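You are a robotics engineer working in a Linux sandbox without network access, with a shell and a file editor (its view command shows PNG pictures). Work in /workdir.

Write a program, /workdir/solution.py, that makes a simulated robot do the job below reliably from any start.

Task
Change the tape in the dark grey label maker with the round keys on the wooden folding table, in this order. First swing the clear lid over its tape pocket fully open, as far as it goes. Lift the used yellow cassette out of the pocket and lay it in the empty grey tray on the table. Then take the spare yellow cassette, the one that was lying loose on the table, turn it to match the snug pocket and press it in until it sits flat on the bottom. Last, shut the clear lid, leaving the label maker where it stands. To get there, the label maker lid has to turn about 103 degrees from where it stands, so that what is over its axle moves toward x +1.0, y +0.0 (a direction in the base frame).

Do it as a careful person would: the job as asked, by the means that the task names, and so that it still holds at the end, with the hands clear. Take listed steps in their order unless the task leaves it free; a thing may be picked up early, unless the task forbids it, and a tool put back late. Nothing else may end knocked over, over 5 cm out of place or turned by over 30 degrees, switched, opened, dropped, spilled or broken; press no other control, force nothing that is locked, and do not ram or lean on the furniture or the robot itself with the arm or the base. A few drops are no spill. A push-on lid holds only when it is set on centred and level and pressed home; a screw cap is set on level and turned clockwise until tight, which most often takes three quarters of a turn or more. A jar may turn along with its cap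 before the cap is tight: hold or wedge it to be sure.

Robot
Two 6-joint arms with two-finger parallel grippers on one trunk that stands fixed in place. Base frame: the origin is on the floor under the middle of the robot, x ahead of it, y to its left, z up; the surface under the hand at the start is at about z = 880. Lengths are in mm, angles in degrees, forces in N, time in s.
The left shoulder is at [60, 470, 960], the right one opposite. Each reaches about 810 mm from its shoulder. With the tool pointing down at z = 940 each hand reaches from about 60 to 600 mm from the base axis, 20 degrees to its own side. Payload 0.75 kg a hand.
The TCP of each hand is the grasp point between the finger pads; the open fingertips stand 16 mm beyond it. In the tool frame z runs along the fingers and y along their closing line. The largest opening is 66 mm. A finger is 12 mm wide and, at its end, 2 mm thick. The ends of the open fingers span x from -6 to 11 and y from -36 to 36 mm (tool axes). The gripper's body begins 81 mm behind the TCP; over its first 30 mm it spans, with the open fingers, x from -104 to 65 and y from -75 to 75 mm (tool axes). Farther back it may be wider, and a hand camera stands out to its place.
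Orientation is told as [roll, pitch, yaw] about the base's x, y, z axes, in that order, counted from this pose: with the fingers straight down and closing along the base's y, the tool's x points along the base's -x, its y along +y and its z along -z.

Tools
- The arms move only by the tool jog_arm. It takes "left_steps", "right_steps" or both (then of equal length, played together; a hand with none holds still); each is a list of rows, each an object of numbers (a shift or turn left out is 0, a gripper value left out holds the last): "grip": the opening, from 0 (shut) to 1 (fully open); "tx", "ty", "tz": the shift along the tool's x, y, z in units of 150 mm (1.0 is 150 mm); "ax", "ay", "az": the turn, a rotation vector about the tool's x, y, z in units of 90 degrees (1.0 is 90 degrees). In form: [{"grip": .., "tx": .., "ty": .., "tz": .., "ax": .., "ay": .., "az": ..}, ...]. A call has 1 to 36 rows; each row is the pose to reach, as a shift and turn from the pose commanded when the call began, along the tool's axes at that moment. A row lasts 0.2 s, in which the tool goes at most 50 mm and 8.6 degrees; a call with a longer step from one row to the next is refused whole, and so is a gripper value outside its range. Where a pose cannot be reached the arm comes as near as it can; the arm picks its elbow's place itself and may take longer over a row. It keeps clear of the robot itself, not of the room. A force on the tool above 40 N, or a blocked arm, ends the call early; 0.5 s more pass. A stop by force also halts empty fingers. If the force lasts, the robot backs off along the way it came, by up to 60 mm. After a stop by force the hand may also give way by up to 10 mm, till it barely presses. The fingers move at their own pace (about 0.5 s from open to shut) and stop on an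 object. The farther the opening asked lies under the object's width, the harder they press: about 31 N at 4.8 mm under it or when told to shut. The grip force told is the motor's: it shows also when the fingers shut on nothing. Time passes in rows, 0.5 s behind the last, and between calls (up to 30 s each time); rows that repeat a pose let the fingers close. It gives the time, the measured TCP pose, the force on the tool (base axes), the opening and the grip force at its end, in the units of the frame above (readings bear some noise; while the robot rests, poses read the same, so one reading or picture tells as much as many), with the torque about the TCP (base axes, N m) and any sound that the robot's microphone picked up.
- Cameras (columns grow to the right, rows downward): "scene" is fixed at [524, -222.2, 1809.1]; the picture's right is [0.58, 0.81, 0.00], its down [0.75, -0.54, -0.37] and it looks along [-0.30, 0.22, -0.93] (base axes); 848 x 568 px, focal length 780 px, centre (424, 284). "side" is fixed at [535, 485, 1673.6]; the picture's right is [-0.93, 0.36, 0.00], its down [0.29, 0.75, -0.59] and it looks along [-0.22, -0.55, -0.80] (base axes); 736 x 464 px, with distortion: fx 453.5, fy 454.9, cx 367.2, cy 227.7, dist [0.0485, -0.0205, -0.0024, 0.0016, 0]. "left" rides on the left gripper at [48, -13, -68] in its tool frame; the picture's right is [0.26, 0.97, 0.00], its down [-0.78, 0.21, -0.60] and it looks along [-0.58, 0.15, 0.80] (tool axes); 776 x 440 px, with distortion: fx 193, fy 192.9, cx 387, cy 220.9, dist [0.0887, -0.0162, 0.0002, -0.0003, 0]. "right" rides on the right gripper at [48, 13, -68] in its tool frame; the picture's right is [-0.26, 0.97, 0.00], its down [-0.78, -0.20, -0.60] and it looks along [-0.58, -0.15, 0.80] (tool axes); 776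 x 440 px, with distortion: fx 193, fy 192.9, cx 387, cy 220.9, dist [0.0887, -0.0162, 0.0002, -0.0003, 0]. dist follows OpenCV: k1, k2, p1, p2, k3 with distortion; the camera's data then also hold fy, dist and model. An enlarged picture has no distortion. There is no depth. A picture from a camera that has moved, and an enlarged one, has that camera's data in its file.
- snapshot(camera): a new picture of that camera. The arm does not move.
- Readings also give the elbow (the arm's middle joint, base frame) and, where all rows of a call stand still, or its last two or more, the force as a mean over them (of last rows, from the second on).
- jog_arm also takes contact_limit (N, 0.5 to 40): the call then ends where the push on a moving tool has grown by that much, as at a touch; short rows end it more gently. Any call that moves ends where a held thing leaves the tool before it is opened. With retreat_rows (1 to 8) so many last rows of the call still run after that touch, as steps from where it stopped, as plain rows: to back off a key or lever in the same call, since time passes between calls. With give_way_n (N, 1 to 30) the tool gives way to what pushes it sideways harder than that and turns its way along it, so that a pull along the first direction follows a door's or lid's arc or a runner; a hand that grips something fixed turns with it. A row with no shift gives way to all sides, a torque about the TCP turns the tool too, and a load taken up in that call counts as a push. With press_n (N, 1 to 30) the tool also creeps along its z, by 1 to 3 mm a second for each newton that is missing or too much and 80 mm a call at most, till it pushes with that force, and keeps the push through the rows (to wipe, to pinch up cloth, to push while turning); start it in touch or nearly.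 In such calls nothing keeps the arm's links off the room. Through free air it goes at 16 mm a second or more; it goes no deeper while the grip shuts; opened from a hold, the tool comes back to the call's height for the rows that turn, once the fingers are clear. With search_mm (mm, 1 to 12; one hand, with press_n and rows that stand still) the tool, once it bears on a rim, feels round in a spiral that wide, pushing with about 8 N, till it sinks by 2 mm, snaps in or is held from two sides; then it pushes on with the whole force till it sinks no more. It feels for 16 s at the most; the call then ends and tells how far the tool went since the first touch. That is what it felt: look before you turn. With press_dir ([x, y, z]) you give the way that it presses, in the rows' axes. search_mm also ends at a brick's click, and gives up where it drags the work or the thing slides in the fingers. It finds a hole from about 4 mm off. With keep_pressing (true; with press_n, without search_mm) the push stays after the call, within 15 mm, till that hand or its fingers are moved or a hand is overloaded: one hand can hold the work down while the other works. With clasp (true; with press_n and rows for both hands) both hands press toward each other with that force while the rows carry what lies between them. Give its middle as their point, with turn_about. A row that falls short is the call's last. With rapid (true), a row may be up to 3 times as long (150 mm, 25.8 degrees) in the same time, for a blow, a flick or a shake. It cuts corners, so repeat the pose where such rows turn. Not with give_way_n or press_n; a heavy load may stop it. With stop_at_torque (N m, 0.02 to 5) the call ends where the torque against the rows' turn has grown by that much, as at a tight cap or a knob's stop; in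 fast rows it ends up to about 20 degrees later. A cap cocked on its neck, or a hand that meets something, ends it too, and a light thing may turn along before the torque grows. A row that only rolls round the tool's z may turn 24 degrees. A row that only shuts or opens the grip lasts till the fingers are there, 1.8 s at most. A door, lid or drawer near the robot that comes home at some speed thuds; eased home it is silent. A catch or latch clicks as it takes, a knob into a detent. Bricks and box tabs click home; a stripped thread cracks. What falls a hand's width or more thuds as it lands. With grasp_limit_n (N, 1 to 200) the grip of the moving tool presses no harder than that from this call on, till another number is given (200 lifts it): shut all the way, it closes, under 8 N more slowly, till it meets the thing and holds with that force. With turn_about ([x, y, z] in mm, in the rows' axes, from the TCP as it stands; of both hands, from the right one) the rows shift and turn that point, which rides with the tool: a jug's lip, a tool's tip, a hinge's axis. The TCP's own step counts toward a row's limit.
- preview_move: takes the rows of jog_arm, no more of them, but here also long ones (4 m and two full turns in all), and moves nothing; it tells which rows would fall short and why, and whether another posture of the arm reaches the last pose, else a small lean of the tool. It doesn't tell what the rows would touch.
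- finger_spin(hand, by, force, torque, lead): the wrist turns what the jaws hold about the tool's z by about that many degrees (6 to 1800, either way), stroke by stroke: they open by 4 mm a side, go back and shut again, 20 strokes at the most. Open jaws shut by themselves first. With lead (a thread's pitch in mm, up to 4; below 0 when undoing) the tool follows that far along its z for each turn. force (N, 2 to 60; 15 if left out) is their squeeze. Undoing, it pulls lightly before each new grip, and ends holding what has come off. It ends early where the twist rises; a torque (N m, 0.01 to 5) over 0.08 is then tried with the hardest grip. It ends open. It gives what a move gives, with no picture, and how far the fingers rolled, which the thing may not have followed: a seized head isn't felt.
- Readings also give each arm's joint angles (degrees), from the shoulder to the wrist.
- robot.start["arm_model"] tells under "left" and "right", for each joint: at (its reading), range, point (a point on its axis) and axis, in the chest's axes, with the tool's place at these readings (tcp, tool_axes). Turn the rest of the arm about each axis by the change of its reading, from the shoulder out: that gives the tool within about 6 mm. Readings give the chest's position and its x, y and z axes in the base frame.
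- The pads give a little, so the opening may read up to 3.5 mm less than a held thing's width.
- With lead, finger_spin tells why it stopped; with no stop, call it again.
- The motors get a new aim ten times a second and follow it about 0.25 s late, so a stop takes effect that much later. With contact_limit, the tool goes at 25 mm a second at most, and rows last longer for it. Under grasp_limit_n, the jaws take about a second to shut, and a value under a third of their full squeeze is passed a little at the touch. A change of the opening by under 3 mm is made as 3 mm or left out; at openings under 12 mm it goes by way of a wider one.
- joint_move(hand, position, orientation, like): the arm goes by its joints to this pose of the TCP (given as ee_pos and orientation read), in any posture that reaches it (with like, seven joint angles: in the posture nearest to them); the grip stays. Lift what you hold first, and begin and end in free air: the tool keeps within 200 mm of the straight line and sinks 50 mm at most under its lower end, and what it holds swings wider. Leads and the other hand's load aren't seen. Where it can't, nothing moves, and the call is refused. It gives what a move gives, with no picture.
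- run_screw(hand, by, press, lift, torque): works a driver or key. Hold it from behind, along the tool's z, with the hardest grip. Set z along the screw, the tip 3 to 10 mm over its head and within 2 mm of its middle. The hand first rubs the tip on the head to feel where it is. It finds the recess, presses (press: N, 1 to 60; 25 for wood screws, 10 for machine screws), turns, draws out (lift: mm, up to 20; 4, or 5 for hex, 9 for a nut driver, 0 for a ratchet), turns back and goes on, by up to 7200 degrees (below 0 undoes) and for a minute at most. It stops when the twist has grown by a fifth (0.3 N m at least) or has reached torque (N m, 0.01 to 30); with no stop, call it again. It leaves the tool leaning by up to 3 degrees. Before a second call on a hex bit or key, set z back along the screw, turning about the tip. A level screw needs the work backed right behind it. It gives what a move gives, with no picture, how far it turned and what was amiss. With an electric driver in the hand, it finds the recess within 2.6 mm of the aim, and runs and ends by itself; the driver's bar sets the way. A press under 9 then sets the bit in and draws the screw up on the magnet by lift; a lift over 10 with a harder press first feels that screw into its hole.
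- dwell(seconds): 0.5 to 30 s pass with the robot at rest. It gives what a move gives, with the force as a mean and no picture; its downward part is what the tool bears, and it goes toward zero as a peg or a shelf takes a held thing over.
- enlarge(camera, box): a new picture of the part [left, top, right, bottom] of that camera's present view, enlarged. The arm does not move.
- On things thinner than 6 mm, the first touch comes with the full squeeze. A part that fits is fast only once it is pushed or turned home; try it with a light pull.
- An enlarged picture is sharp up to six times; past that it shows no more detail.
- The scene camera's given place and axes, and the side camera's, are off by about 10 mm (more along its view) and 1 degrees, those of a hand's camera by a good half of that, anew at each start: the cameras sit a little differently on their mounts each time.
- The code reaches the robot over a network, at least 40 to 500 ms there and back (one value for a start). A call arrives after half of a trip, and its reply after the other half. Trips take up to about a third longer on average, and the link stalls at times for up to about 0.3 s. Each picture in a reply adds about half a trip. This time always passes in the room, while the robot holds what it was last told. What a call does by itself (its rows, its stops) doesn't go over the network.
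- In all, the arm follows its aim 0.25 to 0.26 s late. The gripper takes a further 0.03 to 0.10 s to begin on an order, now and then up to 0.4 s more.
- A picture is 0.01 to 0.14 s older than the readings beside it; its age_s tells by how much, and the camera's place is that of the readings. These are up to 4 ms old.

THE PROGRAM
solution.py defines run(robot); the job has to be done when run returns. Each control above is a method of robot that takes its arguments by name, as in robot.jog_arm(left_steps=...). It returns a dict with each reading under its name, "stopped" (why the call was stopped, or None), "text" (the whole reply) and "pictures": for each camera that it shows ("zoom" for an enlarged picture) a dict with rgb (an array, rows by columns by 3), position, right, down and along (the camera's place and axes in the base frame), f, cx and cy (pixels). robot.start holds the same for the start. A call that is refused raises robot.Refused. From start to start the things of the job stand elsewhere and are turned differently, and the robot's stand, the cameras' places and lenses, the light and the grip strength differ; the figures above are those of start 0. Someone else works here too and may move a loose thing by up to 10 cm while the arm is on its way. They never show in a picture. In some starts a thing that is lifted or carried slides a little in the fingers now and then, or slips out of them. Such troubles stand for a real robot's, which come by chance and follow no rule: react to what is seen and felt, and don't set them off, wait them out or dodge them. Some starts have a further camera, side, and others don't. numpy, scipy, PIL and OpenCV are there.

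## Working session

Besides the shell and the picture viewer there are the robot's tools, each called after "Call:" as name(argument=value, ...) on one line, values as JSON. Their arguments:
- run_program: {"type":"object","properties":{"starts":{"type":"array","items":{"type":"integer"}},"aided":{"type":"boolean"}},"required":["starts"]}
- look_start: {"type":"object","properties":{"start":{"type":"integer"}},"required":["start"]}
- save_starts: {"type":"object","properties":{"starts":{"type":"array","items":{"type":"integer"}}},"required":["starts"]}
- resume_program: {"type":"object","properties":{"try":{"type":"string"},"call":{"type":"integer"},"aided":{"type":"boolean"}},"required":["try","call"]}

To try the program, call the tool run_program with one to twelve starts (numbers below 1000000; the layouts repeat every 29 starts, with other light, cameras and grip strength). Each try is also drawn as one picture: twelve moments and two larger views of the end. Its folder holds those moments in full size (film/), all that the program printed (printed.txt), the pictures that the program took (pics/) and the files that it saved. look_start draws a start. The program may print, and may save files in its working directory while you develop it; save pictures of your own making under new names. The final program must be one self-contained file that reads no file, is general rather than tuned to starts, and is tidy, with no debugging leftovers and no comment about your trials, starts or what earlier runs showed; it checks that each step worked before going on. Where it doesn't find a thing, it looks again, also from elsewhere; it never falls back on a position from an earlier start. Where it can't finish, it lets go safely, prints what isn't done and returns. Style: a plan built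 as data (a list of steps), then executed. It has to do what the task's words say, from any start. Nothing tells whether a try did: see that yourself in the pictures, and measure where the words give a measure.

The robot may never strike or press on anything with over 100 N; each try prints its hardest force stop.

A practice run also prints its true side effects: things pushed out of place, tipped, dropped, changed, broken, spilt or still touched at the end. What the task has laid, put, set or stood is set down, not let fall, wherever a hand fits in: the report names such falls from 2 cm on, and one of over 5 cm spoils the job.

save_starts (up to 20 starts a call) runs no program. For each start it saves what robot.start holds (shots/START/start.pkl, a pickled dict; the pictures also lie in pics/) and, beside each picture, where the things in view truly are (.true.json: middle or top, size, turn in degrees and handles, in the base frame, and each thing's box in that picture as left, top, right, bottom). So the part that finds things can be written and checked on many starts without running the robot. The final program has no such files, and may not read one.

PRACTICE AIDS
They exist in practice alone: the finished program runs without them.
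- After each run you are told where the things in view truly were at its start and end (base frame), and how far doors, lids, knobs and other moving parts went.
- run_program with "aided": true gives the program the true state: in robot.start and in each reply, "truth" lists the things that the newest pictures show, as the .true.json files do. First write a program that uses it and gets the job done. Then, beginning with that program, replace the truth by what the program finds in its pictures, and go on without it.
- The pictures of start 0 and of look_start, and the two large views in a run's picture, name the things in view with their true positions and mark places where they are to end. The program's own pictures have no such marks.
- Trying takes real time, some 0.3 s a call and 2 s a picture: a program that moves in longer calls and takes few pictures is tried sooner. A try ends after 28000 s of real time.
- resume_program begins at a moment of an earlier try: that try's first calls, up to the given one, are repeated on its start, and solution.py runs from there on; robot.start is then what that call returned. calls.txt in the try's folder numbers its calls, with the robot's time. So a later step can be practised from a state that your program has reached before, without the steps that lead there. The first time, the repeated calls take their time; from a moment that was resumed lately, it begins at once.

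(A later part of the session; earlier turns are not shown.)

Call:
run_program(starts=[3586,5952,9029,13528,17126,20650,24523,26188,32231,43511])

```text
start 3586: the program ran to its end; ended at 283 s after 184 calls; force stops 0; side effects: none; picture: runs/029_start3586/film.png
truly, at the start (base frame, mm): label maker lid middle [458.0, 50.0, 925.0], turned to -0.0 degrees (shut 0.0, open 105.0); label tape cassette middle [460.0, 50.0, 905.0], turned -90.0 degrees; odds and ends tray middle [312.0, -247.0, 895.0], turned 90.0 degrees; spare tape cassette middle [401.0, 238.0, 889.0], turned 101.0 degrees; label maker tape bay top [460.0, 50.0, 896.0], turned -90.0 degrees; label maker power key middle [322.0, 85.0, 923.0], slid to -0.0 (shut 0.0, open 4.0); label maker socks key middle [357.0, 90.0, 923.0], slid to -0.0 (shut 0.0, open 4.0); label maker print key middle [322.0, 15.0, 923.0], slid to -0.0 (shut 0.0, open 4.0); label maker sheets key middle [357.0, 10.0, 923.0], slid to -0.0 (shut 0.0, open 4.0); label maker towels key middle [357.0, 50.0, 923.0], slid to -0.0 (shut 0.0, open 4.0); label maker middle [400.0, 10.0, 900.0], turned -90.0 degrees; stain brush middle [520.0, 240.0, 897.0], turned -80.0 degrees; sponge middle [520.0, 370.0, 896.0]; label maker cord middle [610.0, 62.0, 890.0]; label maker plug middle [640.0, 175.0, 894.0], turned 0.0 degrees; brass door key middle [635.0, 245.0, 881.0], turned -70.0 degrees
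truly, at the end (base frame, mm): label maker lid middle [460.0, 47.0, 925.0], turned to -0.0 degrees (shut 0.0, open 105.0); label tape cassette middle [318.0, -246.0, 893.0], turned -90.0 degrees; odds and ends tray middle [320.0, -247.0, 895.0], turned 91.0 degrees; spare tape cassette middle [463.0, 46.0, 905.0], turned 89.0 degrees; label maker tape bay top [462.0, 47.0, 896.0], turned -91.0 degrees; label maker power key middle [325.0, 85.0, 923.0], slid to -0.0 (shut 0.0, open 4.0); label maker socks key middle [360.0, 89.0, 923.0], slid to -0.0 (shut 0.0, open 4.0); yellow dishcloth middle [343.0, -452.0, 881.0], its own corners [[249.0, -358.0, 881.0], [236.0, -526.0, 881.0], [432.0, -542.0, 883.0], [446.0, -375.0, 881.0]], 100% lying open; label maker towels key middle [359.0, 49.0, 923.0], slid to -0.0 (shut 0.0, open 4.0); label maker print key middle [323.0, 15.0, 923.0], slid to -0.0 (shut 0.0, open 4.0); label maker sheets key middle [358.0, 9.0, 923.0], slid to -0.0 (shut 0.0, open 4.0); label maker middle [401.0, 8.0, 900.0], turned -91.0 degrees; stain brush middle [520.0, 240.0, 897.0], turned -80.0 degrees; kitchen scale tare button middle [514.0, -385.0, 899.0], slid to -0.0 (shut 0.0, open 2.0); sponge middle [520.0, 370.0, 896.0]; stain kit drawer middle [447.0, 260.0, 750.0], slid to 0.0 (shut 0.0, open 336.0)
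truly, parts that move: label maker lid turns from 0 (shut) to 105 (open) degrees: -0 at the start, -0 to 105 on the way, -0 at the end; label maker power key slides from 0 (shut) to 4 (open) mm: -0 at the start, -0 to -0 on the way, -0 at the end; label maker socks key slides from 0 (shut) to 4 (open) mm: -0 at the start, -0 to -0 on the way, -0 at the end; label maker print key slides from 0 (shut) to 4 (open) mm: -0 at the start, -0 to -0 on the way, -0 at the end; label maker sheets key slides from 0 (shut) to 4 (open) mm: -0 at the start, -0 to -0 on the way, -0 at the end; label maker towels key slides from 0 (shut) to 4 (open) mm: -0 at the start, -0 to -0 on the way, -0 at the end; kitchen scale tare button slides from 0 (shut) to 2 (open) mm: -0 at the start, -0 to -0 on the way, -0 at the end; stain kit drawer slides from 0 (shut) to 336 (open) mm: 0 at the start, 0 to 0 on the way, 0 at the end
put the spare cassette in the pocket: the left hand does not see the spare where it was
put the spare cassette in the pocket: not done yet
The tape is changed and the lid is shut.

start 5952: the program ran to its end; ended at 206 s after 150 calls; force stops 0; side effects: none; picture: runs/029_start5952/film.png
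truly, at the start (base frame, mm): label maker lid middle [458.0, 0.0, 925.0], turned to -0.0 degrees (shut 0.0, open 105.0); label tape cassette middle [460.0, 0.0, 905.0], turned -90.0 degrees; odds and ends tray middle [367.0, -318.0, 895.0], turned 10.0 degrees; spare tape cassette middle [433.0, 282.0, 889.0], turned 104.0 degrees; label maker tape bay top [460.0, 0.0, 896.0], turned -90.0 degrees; label maker print key middle [322.0, -35.0, 923.0], slid to -0.0 (shut 0.0, open 4.0); label maker sheets key middle [357.0, -40.0, 923.0], slid to -0.0 (shut 0.0, open 4.0); label maker towels key middle [357.0, 0.0, 923.0], slid to -0.0 (shut 0.0, open 4.0); label maker power key middle [322.0, 35.0, 923.0], slid to -0.0 (shut 0.0, open 4.0); label maker socks key middle [357.0, 40.0, 923.0], slid to -0.0 (shut 0.0, open 4.0); label maker middle [400.0, -40.0, 900.0], turned -90.0 degrees; stain brush middle [520.0, 190.0, 897.0], turned -80.0 degrees; sponge middle [520.0, 320.0, 896.0]; label maker cord middle [610.0, 12.0, 890.0]; kitchen scale tare button middle [514.0, -435.0, 899.0], slid to -0.0 (shut 0.0, open 2.0); yellow dishcloth middle [343.0, -502.0, 881.0], its own corners [[249.0, -408.0, 881.0], [236.0, -576.0, 881.0], [432.0, -592.0, 883.0], [446.0, -425.0, 881.0]], 100% lying open
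truly, at the end (base frame, mm): label maker lid middle [458.0, -1.0, 925.0], turned to -0.0 degrees (shut 0.0, open 105.0); label tape cassette middle [368.0, -316.0, 893.0], turned -170.0 degrees; odds and ends tray middle [367.0, -318.0, 895.0], turned 10.0 degrees; spare tape cassette middle [459.0, -3.0, 905.0], turned 88.0 degrees; label maker tape bay top [460.0, -1.0, 896.0], turned -91.0 degrees; label maker print key middle [322.0, -33.0, 923.0], slid to -0.0 (shut 0.0, open 4.0); label maker power key middle [323.0, 37.0, 923.0], slid to -0.0 (shut 0.0, open 4.0); label maker sheets key middle [357.0, -39.0, 923.0], slid to -0.0 (shut 0.0, open 4.0); label maker socks key middle [358.0, 41.0, 923.0], slid to -0.0 (shut 0.0, open 4.0); yellow dishcloth middle [343.0, -502.0, 881.0], its own corners [[249.0, -408.0, 881.0], [236.0, -576.0, 881.0], [432.0, -592.0, 883.0], [446.0, -425.0, 881.0]], 100% lying open; label maker towels key middle [357.0, 1.0, 923.0], slid to -0.0 (shut 0.0, open 4.0); label maker middle [400.0, -40.0, 900.0], turned -91.0 degrees; sponge middle [520.0, 320.0, 896.0]; stain brush middle [520.0, 190.0, 897.0], turned -80.0 degrees; kitchen scale tare button middle [514.0, -435.0, 899.0], slid to -0.0 (shut 0.0, open 2.0); sock drawer middle [447.0, -230.0, 750.0], slid to -0.0 (shut 0.0, open 336.0)
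truly, parts that move: label maker lid turns from 0 (shut) to 105 (open) degrees: -0 at the start, -0 to 105 on the way, -0 at the end; label maker print key slides from 0 (shut) to 4 (open) mm: -0 at the start, -0 to -0 on the way, -0 at the end; label maker sheets key slides from 0 (shut) to 4 (open) mm: -0 at the start, -0 to -0 on the way, -0 at the end; label maker towels key slides from 0 (shut) to 4 (open) mm: -0 at the start, -0 to -0 on the way, -0 at the end; label maker power key slides from 0 (shut) to 4 (open) mm: -0 at the start, -0 to -0 on the way, -0 at the end; label maker socks key slides from 0 (shut) to 4 (open) mm: -0 at the start, -0 to -0 on the way, -0 at the end; kitchen scale tare button slides from 0 (shut) to 2 (open) mm: -0 at the start, -0 to -0 on the way, -0 at the end; sock drawer slides from 0 (shut) to 336 (open) mm: -0 at the start, -0 to -0 on the way, -0 at the end
The tape is changed and the lid is shut.

start 9029: the program ran to its end; ended at 285 s after 178 calls; force stops 0; side effects: none; picture: runs/029_start9029/film.png
truly, at the start (base frame, mm): label maker lid middle [508.0, 50.0, 925.0], turned to -0.0 degrees (shut 0.0, open 105.0); label tape cassette middle [510.0, 50.0, 905.0], turned -90.0 degrees; odds and ends tray middle [380.0, -226.0, 895.0], turned -13.0 degrees; spare tape cassette middle [436.0, 317.0, 889.0], turned 70.0 degrees; label maker tape bay top [510.0, 50.0, 896.0], turned -90.0 degrees; label maker print key middle [372.0, 15.0, 923.0], slid to -0.0 (shut 0.0, open 4.0); label maker sheets key middle [407.0, 10.0, 923.0], slid to -0.0 (shut 0.0, open 4.0); label maker towels key middle [407.0, 50.0, 923.0], slid to -0.0 (shut 0.0, open 4.0); label maker power key middle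 [372.0, 85.0, 923.0], slid to -0.0 (shut 0.0, open 4.0); label maker socks key middle [407.0, 90.0, 923.0], slid to -0.0 (shut 0.0, open 4.0); label maker middle [450.0, 10.0, 900.0], turned -90.0 degrees; stain brush middle [570.0, 240.0, 897.0], turned -80.0 degrees; sponge middle [570.0, 370.0, 896.0]
truly, at the end (base frame, mm): label maker lid middle [509.0, 50.0, 925.0], turned to -0.0 degrees (shut 0.0, open 105.0); label tape cassette middle [384.0, -228.0, 893.0], turned -103.0 degrees; odds and ends tray middle [380.0, -226.0, 895.0], turned -13.0 degrees; spare tape cassette middle [511.0, 50.0, 905.0], turned 89.0 degrees; label maker tape bay top [511.0, 50.0, 896.0], turned -91.0 degrees; label maker power key middle [374.0, 86.0, 923.0], slid to -0.0 (shut 0.0, open 4.0); label maker socks key middle [409.0, 91.0, 923.0], slid to -0.0 (shut 0.0, open 4.0); label maker towels key middle [408.0, 51.0, 923.0], slid to -0.0 (shut 0.0, open 4.0); label maker print key middle [373.0, 16.0, 923.0], slid to -0.0 (shut 0.0, open 4.0); yellow dishcloth middle [393.0, -452.0, 881.0], its own corners [[299.0, -358.0, 881.0], [286.0, -526.0, 881.0], [482.0, -542.0, 883.0], [496.0, -375.0, 881.0]], 100% lying open; label maker sheets key middle [408.0, 11.0, 923.0], slid to -0.0 (shut 0.0, open 4.0); label maker middle [451.0, 10.0, 900.0], turned -91.0 degrees; stain brush middle [570.0, 240.0, 897.0], turned -80.0 degrees
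truly, parts that move: label maker lid turns from 0 (shut) to 105 (open) degrees: -0 at the start, -0 to 105 on the way, -0 at the end; label maker print key slides from 0 (shut) to 4 (open) mm: -0 at the start, -0 to -0 on the way, -0 at the end; label maker sheets key slides from 0 (shut) to 4 (open) mm: -0 at the start, -0 to -0 on the way, -0 at the end; label maker towels key slides from 0 (shut) to 4 (open) mm: -0 at the start, -0 to -0 on the way, -0 at the end; label maker power key slides from 0 (shut) to 4 (open) mm: -0 at the start, -0 to -0 on the way, -0 at the end; label maker socks key slides from 0 (shut) to 4 (open) mm: -0 at the start, -0 to -0 on the way, -0 at the end; kitchen scale tare button slides from 0 (shut) to 2 (open) mm: -0 at the start, -0 to -0 on the way, -0 at the end
The tape is changed and the lid is shut.

start 13528: the program ran to its end; ended at 269 s after 177 calls; force stops 0; side effects: none; picture: runs/029_start13528/film.png
truly, at the start (base frame, mm): label maker lid middle [458.0, 50.0, 925.0], turned to -0.0 degrees (shut 0.0, open 105.0); label tape cassette middle [460.0, 50.0, 905.0], turned -90.0 degrees; odds and ends tray middle [319.0, -227.0, 895.0], turned -177.0 degrees; spare tape cassette middle [308.0, 240.0, 889.0], turned 114.0 degrees; label maker tape bay top [460.0, 50.0, 896.0], turned -90.0 degrees; label maker power key middle [322.0, 85.0, 923.0], slid to -0.0 (shut 0.0, open 4.0); label maker socks key middle [357.0, 90.0, 923.0], slid to -0.0 (shut 0.0, open 4.0); label maker print key middle [322.0, 15.0, 923.0], slid to -0.0 (shut 0.0, open 4.0); label maker towels key middle [357.0, 50.0, 923.0], slid to -0.0 (shut 0.0, open 4.0); label maker sheets key middle [357.0, 10.0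, 923.0], slid to -0.0 (shut 0.0, open 4.0); label maker middle [400.0, 10.0, 900.0], turned -90.0 degrees; stain brush middle [520.0, 240.0, 897.0], turned -80.0 degrees; label maker cord middle [610.0, 62.0, 890.0]; sponge middle [520.0, 370.0, 896.0]; yellow dishcloth middle [343.0, -452.0, 881.0], its own corners [[249.0, -358.0, 881.0], [236.0, -526.0, 881.0], [432.0, -542.0, 883.0], [446.0, -375.0, 881.0]], 100% lying open; kitchen scale tare button middle [514.0, -385.0, 899.0], slid to -0.0 (shut 0.0, open 2.0)
truly, at the end (base frame, mm): label maker lid middle [458.0, 50.0, 925.0], turned to -0.0 degrees (shut 0.0, open 105.0); label tape cassette middle [321.0, -225.0, 893.0], turned -86.0 degrees; odds and ends tray middle [307.0, -233.0, 895.0], turned -176.0 degrees; spare tape cassette middle [462.0, 49.0, 905.0], turned 89.0 degrees; label maker tape bay top [460.0, 50.0, 896.0], turned -90.0 degrees; label maker power key middle [322.0, 86.0, 923.0], slid to -0.0 (shut 0.0, open 4.0); label maker socks key middle [357.0, 91.0, 923.0], slid to -0.0 (shut 0.0, open 4.0); yellow dishcloth middle [343.0, -452.0, 881.0], its own corners [[249.0, -358.0, 881.0], [236.0, -526.0, 881.0], [432.0, -542.0, 883.0], [446.0, -375.0, 881.0]], 100% lying open; label maker towels key middle [357.0, 51.0, 923.0], slid to -0.0 (shut 0.0, open 4.0); label maker print key middle [322.0, 16.0, 923.0], slid to -0.0 (shut 0.0, open 4.0); label maker sheets key middle [357.0, 11.0, 923.0], slid to -0.0 (shut 0.0, open 4.0); label maker middle [400.0, 11.0, 900.0], turned -90.0 degrees; stain brush middle [520.0, 240.0, 897.0], turned -80.0 degrees; kitchen scale tare button middle [514.0, -385.0, 899.0], slid to -0.0 (shut 0.0, open 2.0); sponge middle [520.0, 370.0, 896.0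]
truly, parts that move: label maker lid turns from 0 (shut) to 105 (open) degrees: -0 at the start, -0 to 105 on the way, -0 at the end; label maker power key slides from 0 (shut) to 4 (open) mm: -0 at the start, -0 to -0 on the way, -0 at the end; label maker socks key slides from 0 (shut) to 4 (open) mm: -0 at the start, -0 to -0 on the way, -0 at the end; label maker print key slides from 0 (shut) to 4 (open) mm: -0 at the start, -0 to -0 on the way, -0 at the end; label maker towels key slides from 0 (shut) to 4 (open) mm: -0 at the start, -0 to -0 on the way, -0 at the end; label maker sheets key slides from 0 (shut) to 4 (open) mm: -0 at the start, -0 to -0 on the way, -0 at the end; kitchen scale tare button slides from 0 (shut) to 2 (open) mm: -0 at the start, -0 to -0 on the way, -0 at the end
The tape is changed and the lid is shut.

start 17126: the program ran to its end; ended at 249 s after 151 calls; force stops 0; side effects: none; picture: runs/029_start17126/film.png
truly, at the start (base frame, mm): label maker lid middle [508.0, 0.0, 925.0], turned to -0.0 degrees (shut 0.0, open 105.0); label tape cassette middle [510.0, 0.0, 905.0], turned -90.0 degrees; odds and ends tray middle [414.0, -286.0, 895.0], turned -88.0 degrees; spare tape cassette middle [357.0, 153.0, 889.0], turned 148.0 degrees; label maker tape bay top [510.0, 0.0, 896.0], turned -90.0 degrees; label maker print key middle [372.0, -35.0, 923.0], slid to -0.0 (shut 0.0, open 4.0); label maker power key middle [372.0, 35.0, 923.0], slid to -0.0 (shut 0.0, open 4.0); label maker sheets key middle [407.0, -40.0, 923.0], slid to -0.0 (shut 0.0, open 4.0); label maker socks key middle [407.0, 40.0, 923.0], slid to -0.0 (shut 0.0, open 4.0); label maker towels key middle [407.0, 0.0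, 923.0], slid to -0.0 (shut 0.0, open 4.0); label maker middle [450.0, -40.0, 900.0], turned -90.0 degrees; stain brush middle [570.0, 190.0, 897.0], turned -80.0 degrees; sponge middle [570.0, 320.0, 896.0]
truly, at the end (base frame, mm): label maker lid middle [508.0, 0.0, 925.0], turned to -0.0 degrees (shut 0.0, open 105.0); label tape cassette middle [414.0, -285.0, 893.0], turned -117.0 degrees; odds and ends tray middle [414.0, -286.0, 895.0], turned -88.0 degrees; spare tape cassette middle [509.0, -1.0, 905.0], turned 89.0 degrees; label maker tape bay top [510.0, 0.0, 896.0], turned -90.0 degrees; label maker power key middle [372.0, 35.0, 923.0], slid to -0.0 (shut 0.0, open 4.0); label maker print key middle [372.0, -35.0, 923.0], slid to -0.0 (shut 0.0, open 4.0); label maker socks key middle [407.0, 40.0, 923.0], slid to -0.0 (shut 0.0, open 4.0); label maker sheets key middle [407.0, -40.0, 923.0], slid to -0.0 (shut 0.0, open 4.0); yellow dishcloth middle [393.0, -502.0, 881.0], its own corners [[299.0, -408.0, 881.0], [286.0, -576.0, 881.0], [482.0, -592.0, 883.0], [496.0, -425.0, 881.0]], 100% lying open; label maker towels key middle [407.0, 0.0, 923.0], slid to -0.0 (shut 0.0, open 4.0); label maker middle [450.0, -40.0, 900.0], turned -90.0 degrees
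truly, parts that move: label maker lid turns from 0 (shut) to 105 (open) degrees: -0 at the start, -0 to 105 on the way, -0 at the end; label maker print key slides from 0 (shut) to 4 (open) mm: -0 at the start, -0 to -0 on the way, -0 at the end; label maker power key slides from 0 (shut) to 4 (open) mm: -0 at the start, -0 to -0 on the way, -0 at the end; label maker sheets key slides from 0 (shut) to 4 (open) mm: -0 at the start, -0 to -0 on the way, -0 at the end; label maker socks key slides from 0 (shut) to 4 (open) mm: -0 at the start, -0 to -0 on the way, -0 at the end; label maker towels key slides from 0 (shut) to 4 (open) mm: -0 at the start, -0 to -0 on the way, -0 at the end; kitchen scale tare button slides from 0 (shut) to 2 (open) mm: -0 at the start, -0 to -0 on the way, -0 at the end; clothes peg leg turns from 0 (shut) to 22 (open) degrees: -0 at the start, -0 to -0 on the way, -0 at the end
The tape is changed and the lid is shut.

start 20650: the program ran to its end; ended at 254 s after 173 calls; force stops 0; side effects: none; picture: runs/029_start20650/film.png
truly, at the start (base frame, mm): label maker lid middle [458.0, 100.0, 925.0], turned to -0.0 degrees (shut 0.0, open 105.0); label tape cassette middle [460.0, 100.0, 905.0], turned -90.0 degrees; odds and ends tray middle [333.0, -170.0, 895.0], turned 67.0 degrees; spare tape cassette middle [396.0, 388.0, 889.0], turned -152.0 degrees; label maker tape bay top [460.0, 100.0, 896.0], turned -90.0 degrees; label maker power key middle [322.0, 135.0, 923.0], slid to -0.0 (shut 0.0, open 4.0); label maker socks key middle [357.0, 140.0, 923.0], slid to -0.0 (shut 0.0, open 4.0); label maker towels key middle [357.0, 100.0, 923.0], slid to -0.0 (shut 0.0, open 4.0); label maker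 print key middle [322.0, 65.0, 923.0], slid to -0.0 (shut 0.0, open 4.0); label maker sheets key middle [357.0, 60.0, 923.0], slid to -0.0 (shut 0.0, open 4.0); label maker middle [400.0, 60.0, 900.0], turned -90.0 degrees; stain brush middle [520.0, 290.0, 897.0], turned -80.0 degrees; sponge middle [520.0, 420.0, 896.0]; label maker cord middle [610.0, 112.0, 890.0]; kitchen scale tare button middle [514.0, -335.0, 899.0], slid to -0.0 (shut 0.0, open 2.0); label maker plug middle [640.0, 225.0, 894.0], turned 0.0 degrees
truly, at the end (base frame, mm): label maker lid middle [456.0, 99.0, 925.0], turned to -0.0 degrees (shut 0.0, open 105.0); label tape cassette middle [335.0, -170.0, 893.0], turned -84.0 degrees; odds and ends tray middle [333.0, -170.0, 895.0], turned 67.0 degrees; spare tape cassette middle [460.0, 97.0, 905.0], turned 89.0 degrees; label maker tape bay top [458.0, 99.0, 896.0], turned -90.0 degrees; label maker power key middle [320.0, 134.0, 923.0], slid to -0.0 (shut 0.0, open 4.0); label maker socks key middle [355.0, 139.0, 923.0], slid to -0.0 (shut 0.0, open 4.0); yellow dishcloth middle [343.0, -402.0, 881.0], its own corners [[249.0, -308.0, 881.0], [236.0, -476.0, 881.0], [432.0, -492.0, 883.0], [446.0, -325.0, 881.0]], 100% lying open; label maker towels key middle [355.0, 99.0, 923.0], slid to -0.0 (shut 0.0, open 4.0); label maker print key middle [320.0, 64.0, 923.0], slid to -0.0 (shut 0.0, open 4.0); label maker sheets key middle [355.0, 59.0, 923.0], slid to -0.0 (shut 0.0, open 4.0); label maker middle [398.0, 59.0, 900.0], turned -90.0 degrees; kitchen scale tare button middle [514.0, -335.0, 899.0], slid to -0.0 (shut 0.0, open 2.0); stain brush middle [520.0, 290.0, 897.0], turned -80.0 degrees; sponge middle [520.0, 420.0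, 896.0]
truly, parts that move: label maker lid turns from 0 (shut) to 105 (open) degrees: -0 at the start, -0 to 105 on the way, -0 at the end; label maker power key slides from 0 (shut) to 4 (open) mm: -0 at the start, -0 to -0 on the way, -0 at the end; label maker socks key slides from 0 (shut) to 4 (open) mm: -0 at the start, -0 to -0 on the way, -0 at the end; label maker towels key slides from 0 (shut) to 4 (open) mm: -0 at the start, -0 to -0 on the way, -0 at the end; label maker print key slides from 0 (shut) to 4 (open) mm: -0 at the start, -0 to -0 on the way, -0 at the end; label maker sheets key slides from 0 (shut) to 4 (open) mm: -0 at the start, -0 to -0 on the way, -0 at the end; kitchen scale tare button slides from 0 (shut) to 2 (open) mm: -0 at the start, -0 to -0 on the way, -0 at the end
The tape is changed and the lid is shut.

start 24523: the program ran to its end; ended at 235 s after 161 calls; force stops 0; side effects: none; picture: runs/029_start24523/film.png
truly, at the start (base frame, mm): label maker lid middle [458.0, 0.0, 925.0], turned to -0.0 degrees (shut 0.0, open 105.0); label tape cassette middle [460.0, 0.0, 905.0], turned -90.0 degrees; odds and ends tray middle [344.0, -297.0, 895.0], turned 75.0 degrees; spare tape cassette middle [357.0, 127.0, 889.0], turned -33.0 degrees; label maker tape bay top [460.0, 0.0, 896.0], turned -90.0 degrees; label maker power key middle [322.0, 35.0, 923.0], slid to -0.0 (shut 0.0, open 4.0); label maker socks key middle [357.0, 40.0, 923.0], slid to -0.0 (shut 0.0, open 4.0); label maker towels key middle [357.0, 0.0, 923.0], slid to -0.0 (shut 0.0, open 4.0); label maker print key middle [322.0, -35.0, 923.0], slid to -0.0 (shut 0.0, open 4.0); label maker sheets key middle [357.0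, -40.0, 923.0], slid to -0.0 (shut 0.0, open 4.0); label maker middle [400.0, -40.0, 900.0], turned -90.0 degrees; stain brush middle [520.0, 190.0, 897.0], turned -80.0 degrees; sponge middle [520.0, 320.0, 896.0]; kitchen scale tare button middle [514.0, -435.0, 899.0], slid to -0.0 (shut 0.0, open 2.0); yellow dishcloth middle [343.0, -502.0, 881.0], its own corners [[249.0, -408.0, 881.0], [236.0, -576.0, 881.0], [432.0, -592.0, 883.0], [446.0, -425.0, 881.0]], 100% lying open; label maker cord middle [610.0, 12.0, 890.0]
truly, at the end (base frame, mm): label maker lid middle [458.0, 0.0, 925.0], turned to -0.0 degrees (shut 0.0, open 105.0); label tape cassette middle [345.0, -296.0, 893.0], turned -136.0 degrees; odds and ends tray middle [344.0, -297.0, 895.0], turned 75.0 degrees; spare tape cassette middle [462.0, -2.0, 905.0], turned 89.0 degrees; label maker tape bay top [460.0, 0.0, 896.0], turned -90.0 degrees; label maker print key middle [322.0, -35.0, 923.0], slid to -0.0 (shut 0.0, open 4.0); label maker power key middle [322.0, 35.0, 923.0], slid to -0.0 (shut 0.0, open 4.0); label maker sheets key middle [357.0, -40.0, 923.0], slid to -0.0 (shut 0.0, open 4.0); label maker socks key middle [357.0, 40.0, 923.0], slid to -0.0 (shut 0.0, open 4.0); yellow dishcloth middle [343.0, -502.0, 881.0], its own corners [[249.0, -408.0, 881.0], [236.0, -576.0, 881.0], [432.0, -592.0, 883.0], [446.0, -425.0, 881.0]], 100% lying open; label maker towels key middle [357.0, 0.0, 923.0], slid to -0.0 (shut 0.0, open 4.0); label maker middle [400.0, -40.0, 900.0], turned -90.0 degrees; sponge middle [520.0, 320.0, 896.0]; stain brush middle [520.0, 190.0, 897.0], turned -80.0 degrees; kitchen scale tare button middle [514.0, -435.0, 899.0], slid to -0.0 (shut 0.0,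 open 2.0)
truly, parts that move: label maker lid turns from 0 (shut) to 105 (open) degrees: -0 at the start, -0 to 105 on the way, -0 at the end; label maker power key slides from 0 (shut) to 4 (open) mm: -0 at the start, -0 to -0 on the way, -0 at the end; label maker socks key slides from 0 (shut) to 4 (open) mm: -0 at the start, -0 to -0 on the way, -0 at the end; label maker towels key slides from 0 (shut) to 4 (open) mm: -0 at the start, -0 to -0 on the way, -0 at the end; label maker print key slides from 0 (shut) to 4 (open) mm: -0 at the start, -0 to -0 on the way, -0 at the end; label maker sheets key slides from 0 (shut) to 4 (open) mm: -0 at the start, -0 to -0 on the way, -0 at the end; kitchen scale tare button slides from 0 (shut) to 2 (open) mm: -0 at the start, -0 to -0 on the way, -0 at the end
The tape is changed and the lid is shut.

start 26188: the program ran to its end; ended at 243 s after 181 calls; force stops 0; side effects: none; picture: runs/029_start26188/film.png
truly, at the start (base frame, mm): label maker lid middle [458.0, 50.0, 925.0], turned to -0.0 degrees (shut 0.0, open 105.0); label tape cassette middle [460.0, 50.0, 905.0], turned -90.0 degrees; odds and ends tray middle [319.0, -237.0, 895.0], turned 149.0 degrees; spare tape cassette middle [317.0, 235.0, 889.0], turned 39.0 degrees; label maker tape bay top [460.0, 50.0, 896.0], turned -90.0 degrees; label maker power key middle [322.0, 85.0, 923.0], slid to -0.0 (shut 0.0, open 4.0); label maker print key middle [322.0, 15.0, 923.0], slid to -0.0 (shut 0.0, open 4.0); label maker socks key middle [357.0, 90.0, 923.0], slid to -0.0 (shut 0.0, open 4.0); label maker sheets key middle [357.0, 10.0, 923.0], slid to -0.0 (shut 0.0, open 4.0); label maker towels key middle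 [357.0, 50.0, 923.0], slid to -0.0 (shut 0.0, open 4.0); label maker middle [400.0, 10.0, 900.0], turned -90.0 degrees; stain brush middle [520.0, 240.0, 897.0], turned -80.0 degrees; label maker cord middle [610.0, 62.0, 890.0]; sponge middle [520.0, 370.0, 896.0]; label maker plug middle [640.0, 175.0, 894.0], turned 0.0 degrees; kitchen scale tare button middle [514.0, -385.0, 899.0], slid to -0.0 (shut 0.0, open 2.0)
truly, at the end (base frame, mm): label maker lid middle [458.0, 49.0, 925.0], turned to -0.0 degrees (shut 0.0, open 105.0); label tape cassette middle [319.0, -239.0, 893.0], turned -91.0 degrees; odds and ends tray middle [322.0, -237.0, 895.0], turned 149.0 degrees; spare tape cassette middle [461.0, 47.0, 905.0], turned -90.0 degrees; label maker tape bay top [460.0, 49.0, 896.0], turned -90.0 degrees; label maker power key middle [322.0, 85.0, 923.0], slid to -0.0 (shut 0.0, open 4.0); label maker socks key middle [357.0, 90.0, 923.0], slid to -0.0 (shut 0.0, open 4.0); yellow dishcloth middle [343.0, -452.0, 881.0], its own corners [[249.0, -358.0, 881.0], [236.0, -526.0, 881.0], [432.0, -542.0, 883.0], [446.0, -375.0, 881.0]], 100% lying open; label maker towels key middle [357.0, 50.0, 923.0], slid to -0.0 (shut 0.0, open 4.0); label maker print key middle [322.0, 15.0, 923.0], slid to -0.0 (shut 0.0, open 4.0); label maker sheets key middle [357.0, 10.0, 923.0], slid to -0.0 (shut 0.0, open 4.0); label maker middle [400.0, 9.0, 900.0], turned -90.0 degrees; stain brush middle [520.0, 240.0, 897.0], turned -80.0 degrees; kitchen scale tare button middle [514.0, -385.0, 899.0], slid to -0.0 (shut 0.0, open 2.0); sponge middle [520.0, 370.0, 896.0]
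truly, parts that move: label maker lid turns from 0 (shut) to 105 (open) degrees: -0 at the start, -0 to 105 on the way, -0 at the end; label maker power key slides from 0 (shut) to 4 (open) mm: -0 at the start, -0 to -0 on the way, -0 at the end; label maker print key slides from 0 (shut) to 4 (open) mm: -0 at the start, -0 to -0 on the way, -0 at the end; label maker socks key slides from 0 (shut) to 4 (open) mm: -0 at the start, -0 to -0 on the way, -0 at the end; label maker sheets key slides from 0 (shut) to 4 (open) mm: -0 at the start, -0 to -0 on the way, -0 at the end; label maker towels key slides from 0 (shut) to 4 (open) mm: -0 at the start, -0 to -0 on the way, -0 at the end; kitchen scale tare button slides from 0 (shut) to 2 (open) mm: -0 at the start, -0 to -0 on the way, -0 at the end
The tape is changed and the lid is shut.

start 32231: the program ran to its end; ended at 256 s after 180 calls; force stops 0; side effects: none; picture: runs/029_start32231/film.png
truly, at the start (base frame, mm): label maker lid middle [458.0, 50.0, 925.0], turned to -0.0 degrees (shut 0.0, open 105.0); label tape cassette middle [460.0, 50.0, 905.0], turned -90.0 degrees; odds and ends tray middle [389.0, -238.0, 895.0], turned 106.0 degrees; spare tape cassette middle [365.0, 206.0, 889.0], turned 27.0 degrees; label maker tape bay top [460.0, 50.0, 896.0], turned -90.0 degrees; label maker power key middle [322.0, 85.0, 923.0], slid to -0.0 (shut 0.0, open 4.0); label maker socks key middle [357.0, 90.0, 923.0], slid to -0.0 (shut 0.0, open 4.0); label maker print key middle [322.0, 15.0, 923.0], slid to -0.0 (shut 0.0, open 4.0); label maker towels key middle [357.0, 50.0, 923.0], slid to -0.0 (shut 0.0, open 4.0); label maker sheets key middle [357.0, 10.0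, 923.0], slid to -0.0 (shut 0.0, open 4.0); label maker middle [400.0, 10.0, 900.0], turned -90.0 degrees; stain brush middle [520.0, 240.0, 897.0], turned -80.0 degrees; label maker cord middle [610.0, 62.0, 890.0]; sponge middle [520.0, 370.0, 896.0]; label maker plug middle [640.0, 175.0, 894.0], turned 0.0 degrees; kitchen scale tare button middle [514.0, -385.0, 899.0], slid to -0.0 (shut 0.0, open 2.0)
truly, at the end (base frame, mm): label maker lid middle [458.0, 48.0, 925.0], turned to -0.0 degrees (shut 0.0, open 105.0); label tape cassette middle [390.0, -238.0, 893.0], turned -104.0 degrees; odds and ends tray middle [389.0, -238.0, 895.0], turned 107.0 degrees; spare tape cassette middle [460.0, 50.0, 905.0], turned -91.0 degrees; label maker tape bay top [461.0, 48.0, 896.0], turned -91.0 degrees; label maker power key middle [323.0, 85.0, 923.0], slid to -0.0 (shut 0.0, open 4.0); label maker socks key middle [358.0, 89.0, 923.0], slid to -0.0 (shut 0.0, open 4.0); yellow dishcloth middle [343.0, -452.0, 881.0], its own corners [[249.0, -358.0, 881.0], [236.0, -526.0, 881.0], [432.0, -542.0, 883.0], [446.0, -375.0, 881.0]], 100% lying open; label maker towels key middle [358.0, 49.0, 923.0], slid to -0.0 (shut 0.0, open 4.0); label maker print key middle [322.0, 15.0, 923.0], slid to -0.0 (shut 0.0, open 4.0); label maker sheets key middle [357.0, 9.0, 923.0], slid to -0.0 (shut 0.0, open 4.0); label maker middle [400.0, 9.0, 900.0], turned -91.0 degrees; stain brush middle [520.0, 240.0, 897.0], turned -80.0 degrees; sponge middle [520.0, 370.0, 896.0]; kitchen scale tare button middle [514.0, -385.0, 899.0], slid to -0.0 (shut 0.0, open 2.0); stain kit drawer middle [447.0, 260.0, 750.0], slid to 0.0 (shut 0.0, open 336.0)
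truly, parts that move: label maker lid turns from 0 (shut) to 105 (open) degrees: -0 at the start, -0 to 105 on the way, -0 at the end; label maker power key slides from 0 (shut) to 4 (open) mm: -0 at the start, -0 to -0 on the way, -0 at the end; label maker socks key slides from 0 (shut) to 4 (open) mm: -0 at the start, -0 to -0 on the way, -0 at the end; label maker print key slides from 0 (shut) to 4 (open) mm: -0 at the start, -0 to -0 on the way, -0 at the end; label maker towels key slides from 0 (shut) to 4 (open) mm: -0 at the start, -0 to -0 on the way, -0 at the end; label maker sheets key slides from 0 (shut) to 4 (open) mm: -0 at the start, -0 to -0 on the way, -0 at the end; kitchen scale tare button slides from 0 (shut) to 2 (open) mm: -0 at the start, -0 to -0 on the way, -0 at the end; stain kit drawer slides from 0 (shut) to 336 (open) mm: 0 at the start, 0 to 0 on the way, 0 at the end
The tape is changed and the lid is shut.

start 43511: the program ran to its end; ended at 262 s after 172 calls; force stops 0; side effects: none; picture: runs/029_start43511/film.png
truly, at the start (base frame, mm): label maker lid middle [458.0, 50.0, 925.0], turned to -0.0 degrees (shut 0.0, open 105.0); label tape cassette middle [460.0, 50.0, 905.0], turned -90.0 degrees; odds and ends tray middle [372.0, -191.0, 895.0], turned -2.0 degrees; spare tape cassette middle [436.0, 305.0, 889.0], turned -93.0 degrees; label maker tape bay top [460.0, 50.0, 896.0], turned -90.0 degrees; label maker print key middle [322.0, 15.0, 923.0], slid to -0.0 (shut 0.0, open 4.0); label maker power key middle [322.0, 85.0, 923.0], slid to -0.0 (shut 0.0, open 4.0); label maker sheets key middle [357.0, 10.0, 923.0], slid to -0.0 (shut 0.0, open 4.0); label maker socks key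 middle [357.0, 90.0, 923.0], slid to -0.0 (shut 0.0, open 4.0); label maker towels key middle [357.0, 50.0, 923.0], slid to -0.0 (shut 0.0, open 4.0); label maker middle [400.0, 10.0, 900.0], turned -90.0 degrees; stain brush middle [520.0, 240.0, 897.0], turned -80.0 degrees; label maker cord middle [610.0, 62.0, 890.0]; sponge middle [520.0, 370.0, 896.0]; kitchen scale tare button middle [514.0, -385.0, 899.0], slid to -0.0 (shut 0.0, open 2.0); yellow dishcloth middle [343.0, -452.0, 881.0], its own corners [[249.0, -358.0, 881.0], [236.0, -526.0, 881.0], [432.0, -542.0, 883.0], [446.0, -375.0, 881.0]], 100% lying open
truly, at the end (base frame, mm): label maker lid middle [459.0, 50.0, 925.0], turned to -0.0 degrees (shut 0.0, open 105.0); label tape cassette middle [374.0, -191.0, 893.0], turned -92.0 degrees; odds and ends tray middle [372.0, -191.0, 895.0], turned -2.0 degrees; spare tape cassette middle [463.0, 49.0, 905.0], turned -91.0 degrees; label maker tape bay top [461.0, 50.0, 896.0], turned -90.0 degrees; label maker power key middle [323.0, 85.0, 923.0], slid to -0.0 (shut 0.0, open 4.0); label maker socks key middle [358.0, 90.0, 923.0], slid to -0.0 (shut 0.0, open 4.0); yellow dishcloth middle [343.0, -452.0, 881.0], its own corners [[249.0, -358.0, 881.0], [236.0, -526.0, 881.0], [432.0, -542.0, 883.0], [446.0, -375.0, 881.0]], 100% lying open; label maker towels key middle [358.0, 50.0, 923.0], slid to -0.0 (shut 0.0, open 4.0); label maker print key middle [323.0, 15.0, 923.0], slid to -0.0 (shut 0.0, open 4.0); label maker sheets key middle [358.0, 10.0, 923.0], slid to -0.0 (shut 0.0, open 4.0); label maker middle [401.0, 10.0, 900.0], turned -90.0 degrees; stain brush middle [520.0, 240.0, 897.0], turned -80.0 degrees; kitchen scale tare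 button middle [514.0, -385.0, 899.0], slid to -0.0 (shut 0.0, open 2.0); sponge middle [520.0, 370.0, 896.0]; stain kit drawer middle [447.0, 260.0, 750.0], slid to 0.0 (shut 0.0, open 336.0)
truly, parts that move: label maker lid turns from 0 (shut) to 105 (open) degrees: -0 at the start, -0 to 105 on the way, -0 at the end; label maker print key slides from 0 (shut) to 4 (open) mm: -0 at the start, -0 to -0 on the way, -0 at the end; label maker power key slides from 0 (shut) to 4 (open) mm: -0 at the start, -0 to -0 on the way, -0 at the end; label maker sheets key slides from 0 (shut) to 4 (open) mm: -0 at the start, -0 to -0 on the way, -0 at the end; label maker socks key slides from 0 (shut) to 4 (open) mm: -0 at the start, -0 to -0 on the way, -0 at the end; label maker towels key slides from 0 (shut) to 4 (open) mm: -0 at the start, -0 to -0 on the way, -0 at the end; kitchen scale tare button slides from 0 (shut) to 2 (open) mm: -0 at the start, -0 to -0 on the way, -0 at the end; stain kit drawer slides from 0 (shut) to 336 (open) mm: 0 at the start, 0 to 0 on the way, 0 at the end
The tape is changed and the lid is shut.
```

View /workdir/runs/029_start13528/film.png

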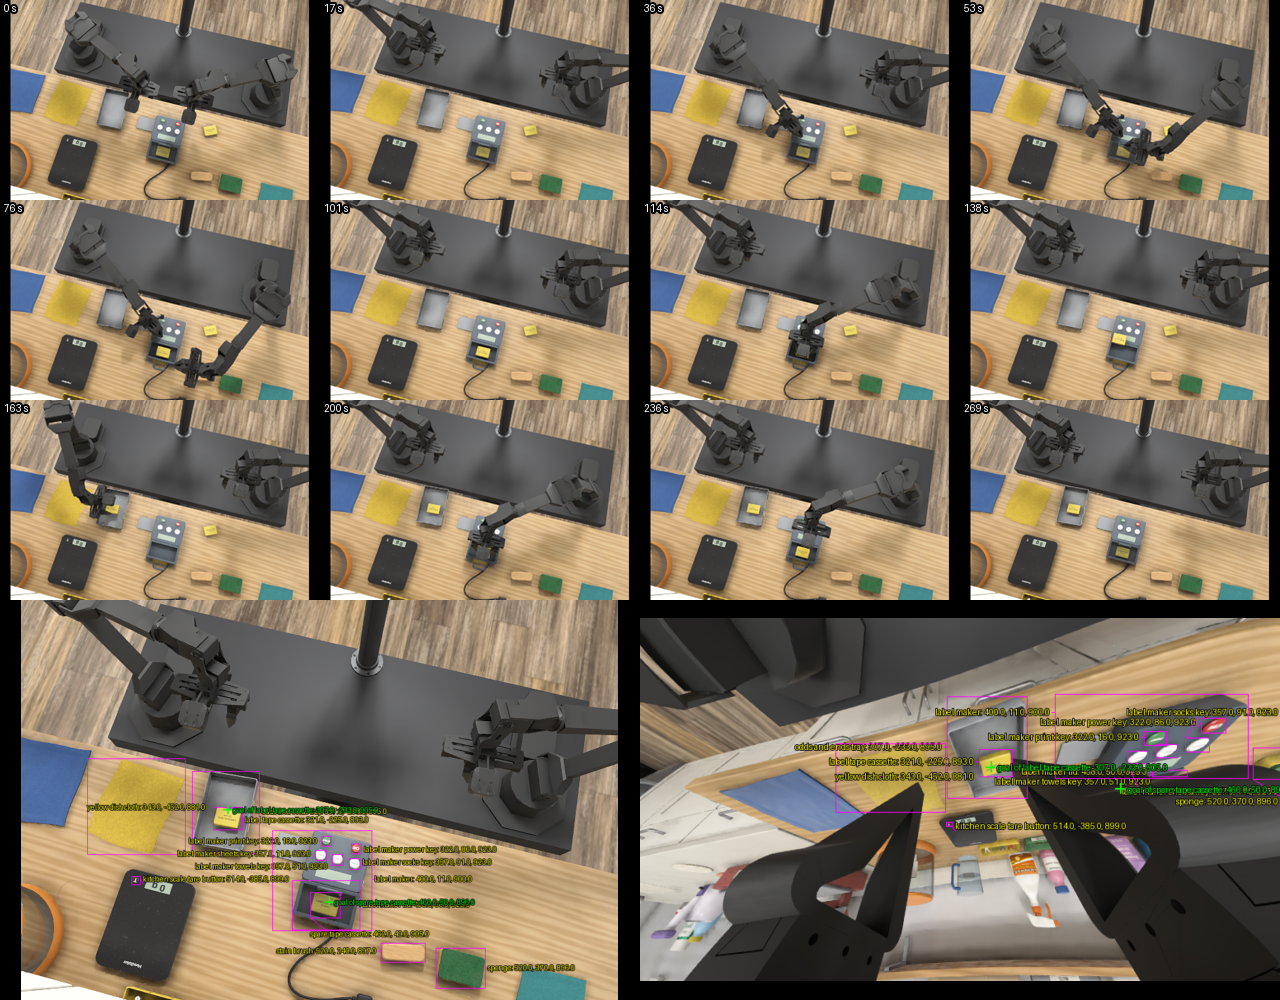

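```bash
cd /workdir/dev; cut -c1-110 ../runs/029_start13528/calls.txt | sed -n 55,115p; cat vp.py | head -20; ls ../runs/029_start13528/pics | wc -l
```

```text
55 88.0 s jog_arm
56 90.0 s joint_move
57 90.1 s enlarge
58 90.9 s enlarge
59 91.2 s enlarge
60 91.7 s enlarge
61 92.1 s enlarge
62 92.4 s enlarge
63 92.9 s enlarge
64 101.4 s jog_arm
65 103.2 s joint_move
66 103.4 s enlarge
67 103.9 s enlarge
68 106.8 s jog_arm
69 107.0 s enlarge
70 108.1 s enlarge
71 109.6 s jog_arm
72 110.7 s jog_arm
73 112.4 s jog_arm
74 113.9 s jog_arm
75 115.8 s jog_arm
76 115.9 s enlarge
77 119.7 s jog_arm
78 119.8 s enlarge
79 120.8 s enlarge
80 122.3 s jog_arm
81 123.4 s jog_arm
82 123.6 s enlarge
83 126.1 s jog_arm
84 128.0 s jog_arm
85 129.9 s jog_arm
86 131.8 s jog_arm
87 133.8 s joint_move
88 133.9 s enlarge
89 134.5 s enlarge
90 138.4 s jog_arm
91 140.8 s joint_move
92 141.0 s enlarge
93 142.0 s enlarge
94 145.2 s jog_arm
95 145.3 s enlarge
96 146.4 s enlarge
97 147.9 s jog_arm
98 149.0 s jog_arm
99 150.7 s jog_arm
100 152.6 s jog_arm
101 154.5 s jog_arm
102 154.7 s enlarge
103 160.8 s jog_arm
104 161.0 s enlarge
105 161.8 s enlarge
106 163.5 s jog_arm
107 163.7 s enlarge
108 166.2 s jog_arm
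109 167.5 s jog_arm
110 168.8 s jog_arm
111 170.1 s jog_arm
112 171.6 s jog_arm
113 174.1 s jog_arm
114 176.4 s jog_arm
115 179.2 s joint_move
import sys,cv2,numpy as np
from PIL import Image
from vis import sheet
ims=[]
for n in sys.argv[4:]:
    im=np.array(Image.open(f'{sys.argv[1]}/pics/{int(n):03d}_zoom.png').convert('RGB')); cv2.putText(im,n,(5,25),0,.9,(255,0,0),2); ims.append(im)
sheet(ims,int(sys.argv[2]),int(sys.argv[3]))
144
```

```bash
cd /workdir/dev && cat harness.py | head -90; cat build.sh
```

```text
# ======================= dev harness
import pickle, traceback, sys
np.set_printoptions(precision=1, suppress=True, linewidth=200)
LOG = []
def log(*a): LOG.append(' '.join(str(x) for x in a).replace('np.float64', ''))
class Recorder:
    def __init__(s, robot):
        s._r = robot; s.start = robot.start; s.Refused = robot.Refused; s.calls = [('start', {}, dict(robot.start))]; s.T = {}
        s._note(robot.start)
    def _note(s, r):
        for t in r.get('truth') or []: s.T[t['name']] = t
    def __getattr__(s, name):
        def call(**k):
            try: r = getattr(s._r, name)(**k)
            except s.Refused as e:
                s.calls.append((name, k, 'refused:' + str(e))); raise
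            s.calls.append((name, k, dict(r))); s._note(r); return r
        return call
    def fresh(s):
        t = s.truth(); old = getattr(s, '_old', '') if '_old' in s.__dict__ else ''; s._old = t
        return '' if t == old else t
    def truth(s):
        T = s.T
        if not T: return ''
        g = lambda n, k: T.get(n, {}).get(k); i = lambda v: [int(x) for x in v] if v else None
        c = lambda n: f"{i(g(n,'centre'))} {g(n,'yaw')} t{g(n,'tilt')}"
        return f"| lid {g('label maker lid','now')} bay {i(g('label maker tape bay','top'))} {g('label maker tape bay','yaw')} t{g('label maker','tilt')} U{c('label tape cassette')} S{c('spare tape cassette')}".replace('.0 ', ' ').replace(', ', ',')
def _wrap(cls, name, after):
    f = getattr(cls, name)
    def g(self, *a, **k):
        try: r = f(self, *a, **k)
        except Exception as e:
            log(len(REC.calls) - 1, '!!', name, repr(e)); raise
        after(self, r, *a, **k); return r
    setattr(cls, name, g)
LAST = [0]
def _arm(tag):
    def after(a, r, *args, **k):
        w = JOB[0].world; rep = REC.calls[-1][2]
        if a.hand + '_ft_force' not in rep or tag == 'lift_off' and LAST[0] == len(REC.calls): return
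        LAST[0] = len(REC.calls)
        goal = args[-1] if tag in ('move', 'swing_to') else None
        tip = place(inv(w.frame('maker')), a.tip) if 'maker' in w.nodes else a.tip
        log(len(REC.calls) - 1, tag, a.hand[0], tip, f'e{a.miss(goal)}' if goal is not None else '', f'w{a.width}', f"F{np.array(rep[a.hand + '_ft_force']).round()}", *[f"other{np.array(rep[o.hand + '_ft_force']).round()}" for o in w.arms.values() if o is not a and o.bearing is not None], rep.get('heard') or '', REC.fresh())
    return after
for _n in ('move', 'press', 'grip', 'swing_to', 'lift_off'): _wrap(Arm, _n, _arm(_n))
SH = []
_wrap(World, 'align', lambda w, r, *a: SH.append(f'{r[0]:.2f}'))
def _obs(w, r, view, name, parts, *a, **k):
    F = w.frame(name); par = w.nodes.get(name, (None,))[0]
    rel = inv(GRASP[0].tool @ w.relative(name, par)) if par in w.arms and name in SHAPES else None
    log(len(REC.calls) - 1, '  obs', view.camera, name, 'OK' if r else 'NO', ','.join(SH), F[:3, 3], round(yaw_of(F), 1), f't{tilt_of(F):.1f}', '' if rel is None else f'hold {rel[:3,3]} {turn_of(rel)}'); SH.clear()
_wrap(World, 'observe', _obs)
_wrap(World, 'lid_angle', lambda w, r, c: log(len(REC.calls) - 1, '  lid', c, r, REC.truth()))
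GRASP = [None]
def _leg(p, t, *a, **k):
    GRASP[0] = t.grasp; z = t.grasp.tool[:3, 2]
    log('  plan', t.arm.hand, 'cost', round(t.cost, 1), 'head', round(np.degrees(np.arctan2(z[1], z[0]))), 'lean', round(tilt_of(t.grasp.tool)), 'spin', 180 * (t.grasp.tool[2, 0] > 0), t.site, t.target[:3, 3], round(yaw_of(t.target)))
_wrap(Planner, 'first_leg', _leg)
JOB = [None]
_init = Job.__init__
def _i(self, robot): JOB[0] = self; _init(self, robot)
Job.__init__ = _i
_carry = carry_out
def carry_out(robot, job, step):
    log('==', step.words); return _carry(robot, job, step)
_run = run
def run(robot):
    global REC
    REC = Recorder(robot); LOG.clear()
    try: _run(REC)
    except Exception: traceback.print_exc(file=sys.stdout)
    finally:
        if not globals().get('REPLAY'):
            pickle.dump(REC.calls, open('calls.pkl', 'wb')); open('log.txt', 'w').write('\n'.join(LOG) + '\n')
cat p1.py p2.py p3.py harness.py > ../solution.py
```

```bash
cd /workdir/dev && sed -i "s|S{c('spare tape cassette')}\"|S{c('spare tape cassette')} T{i(g('odds and ends tray','centre'))}\"|" harness.py && grep -c "odds and ends" harness.py && sh build.sh
```

```text
1
```

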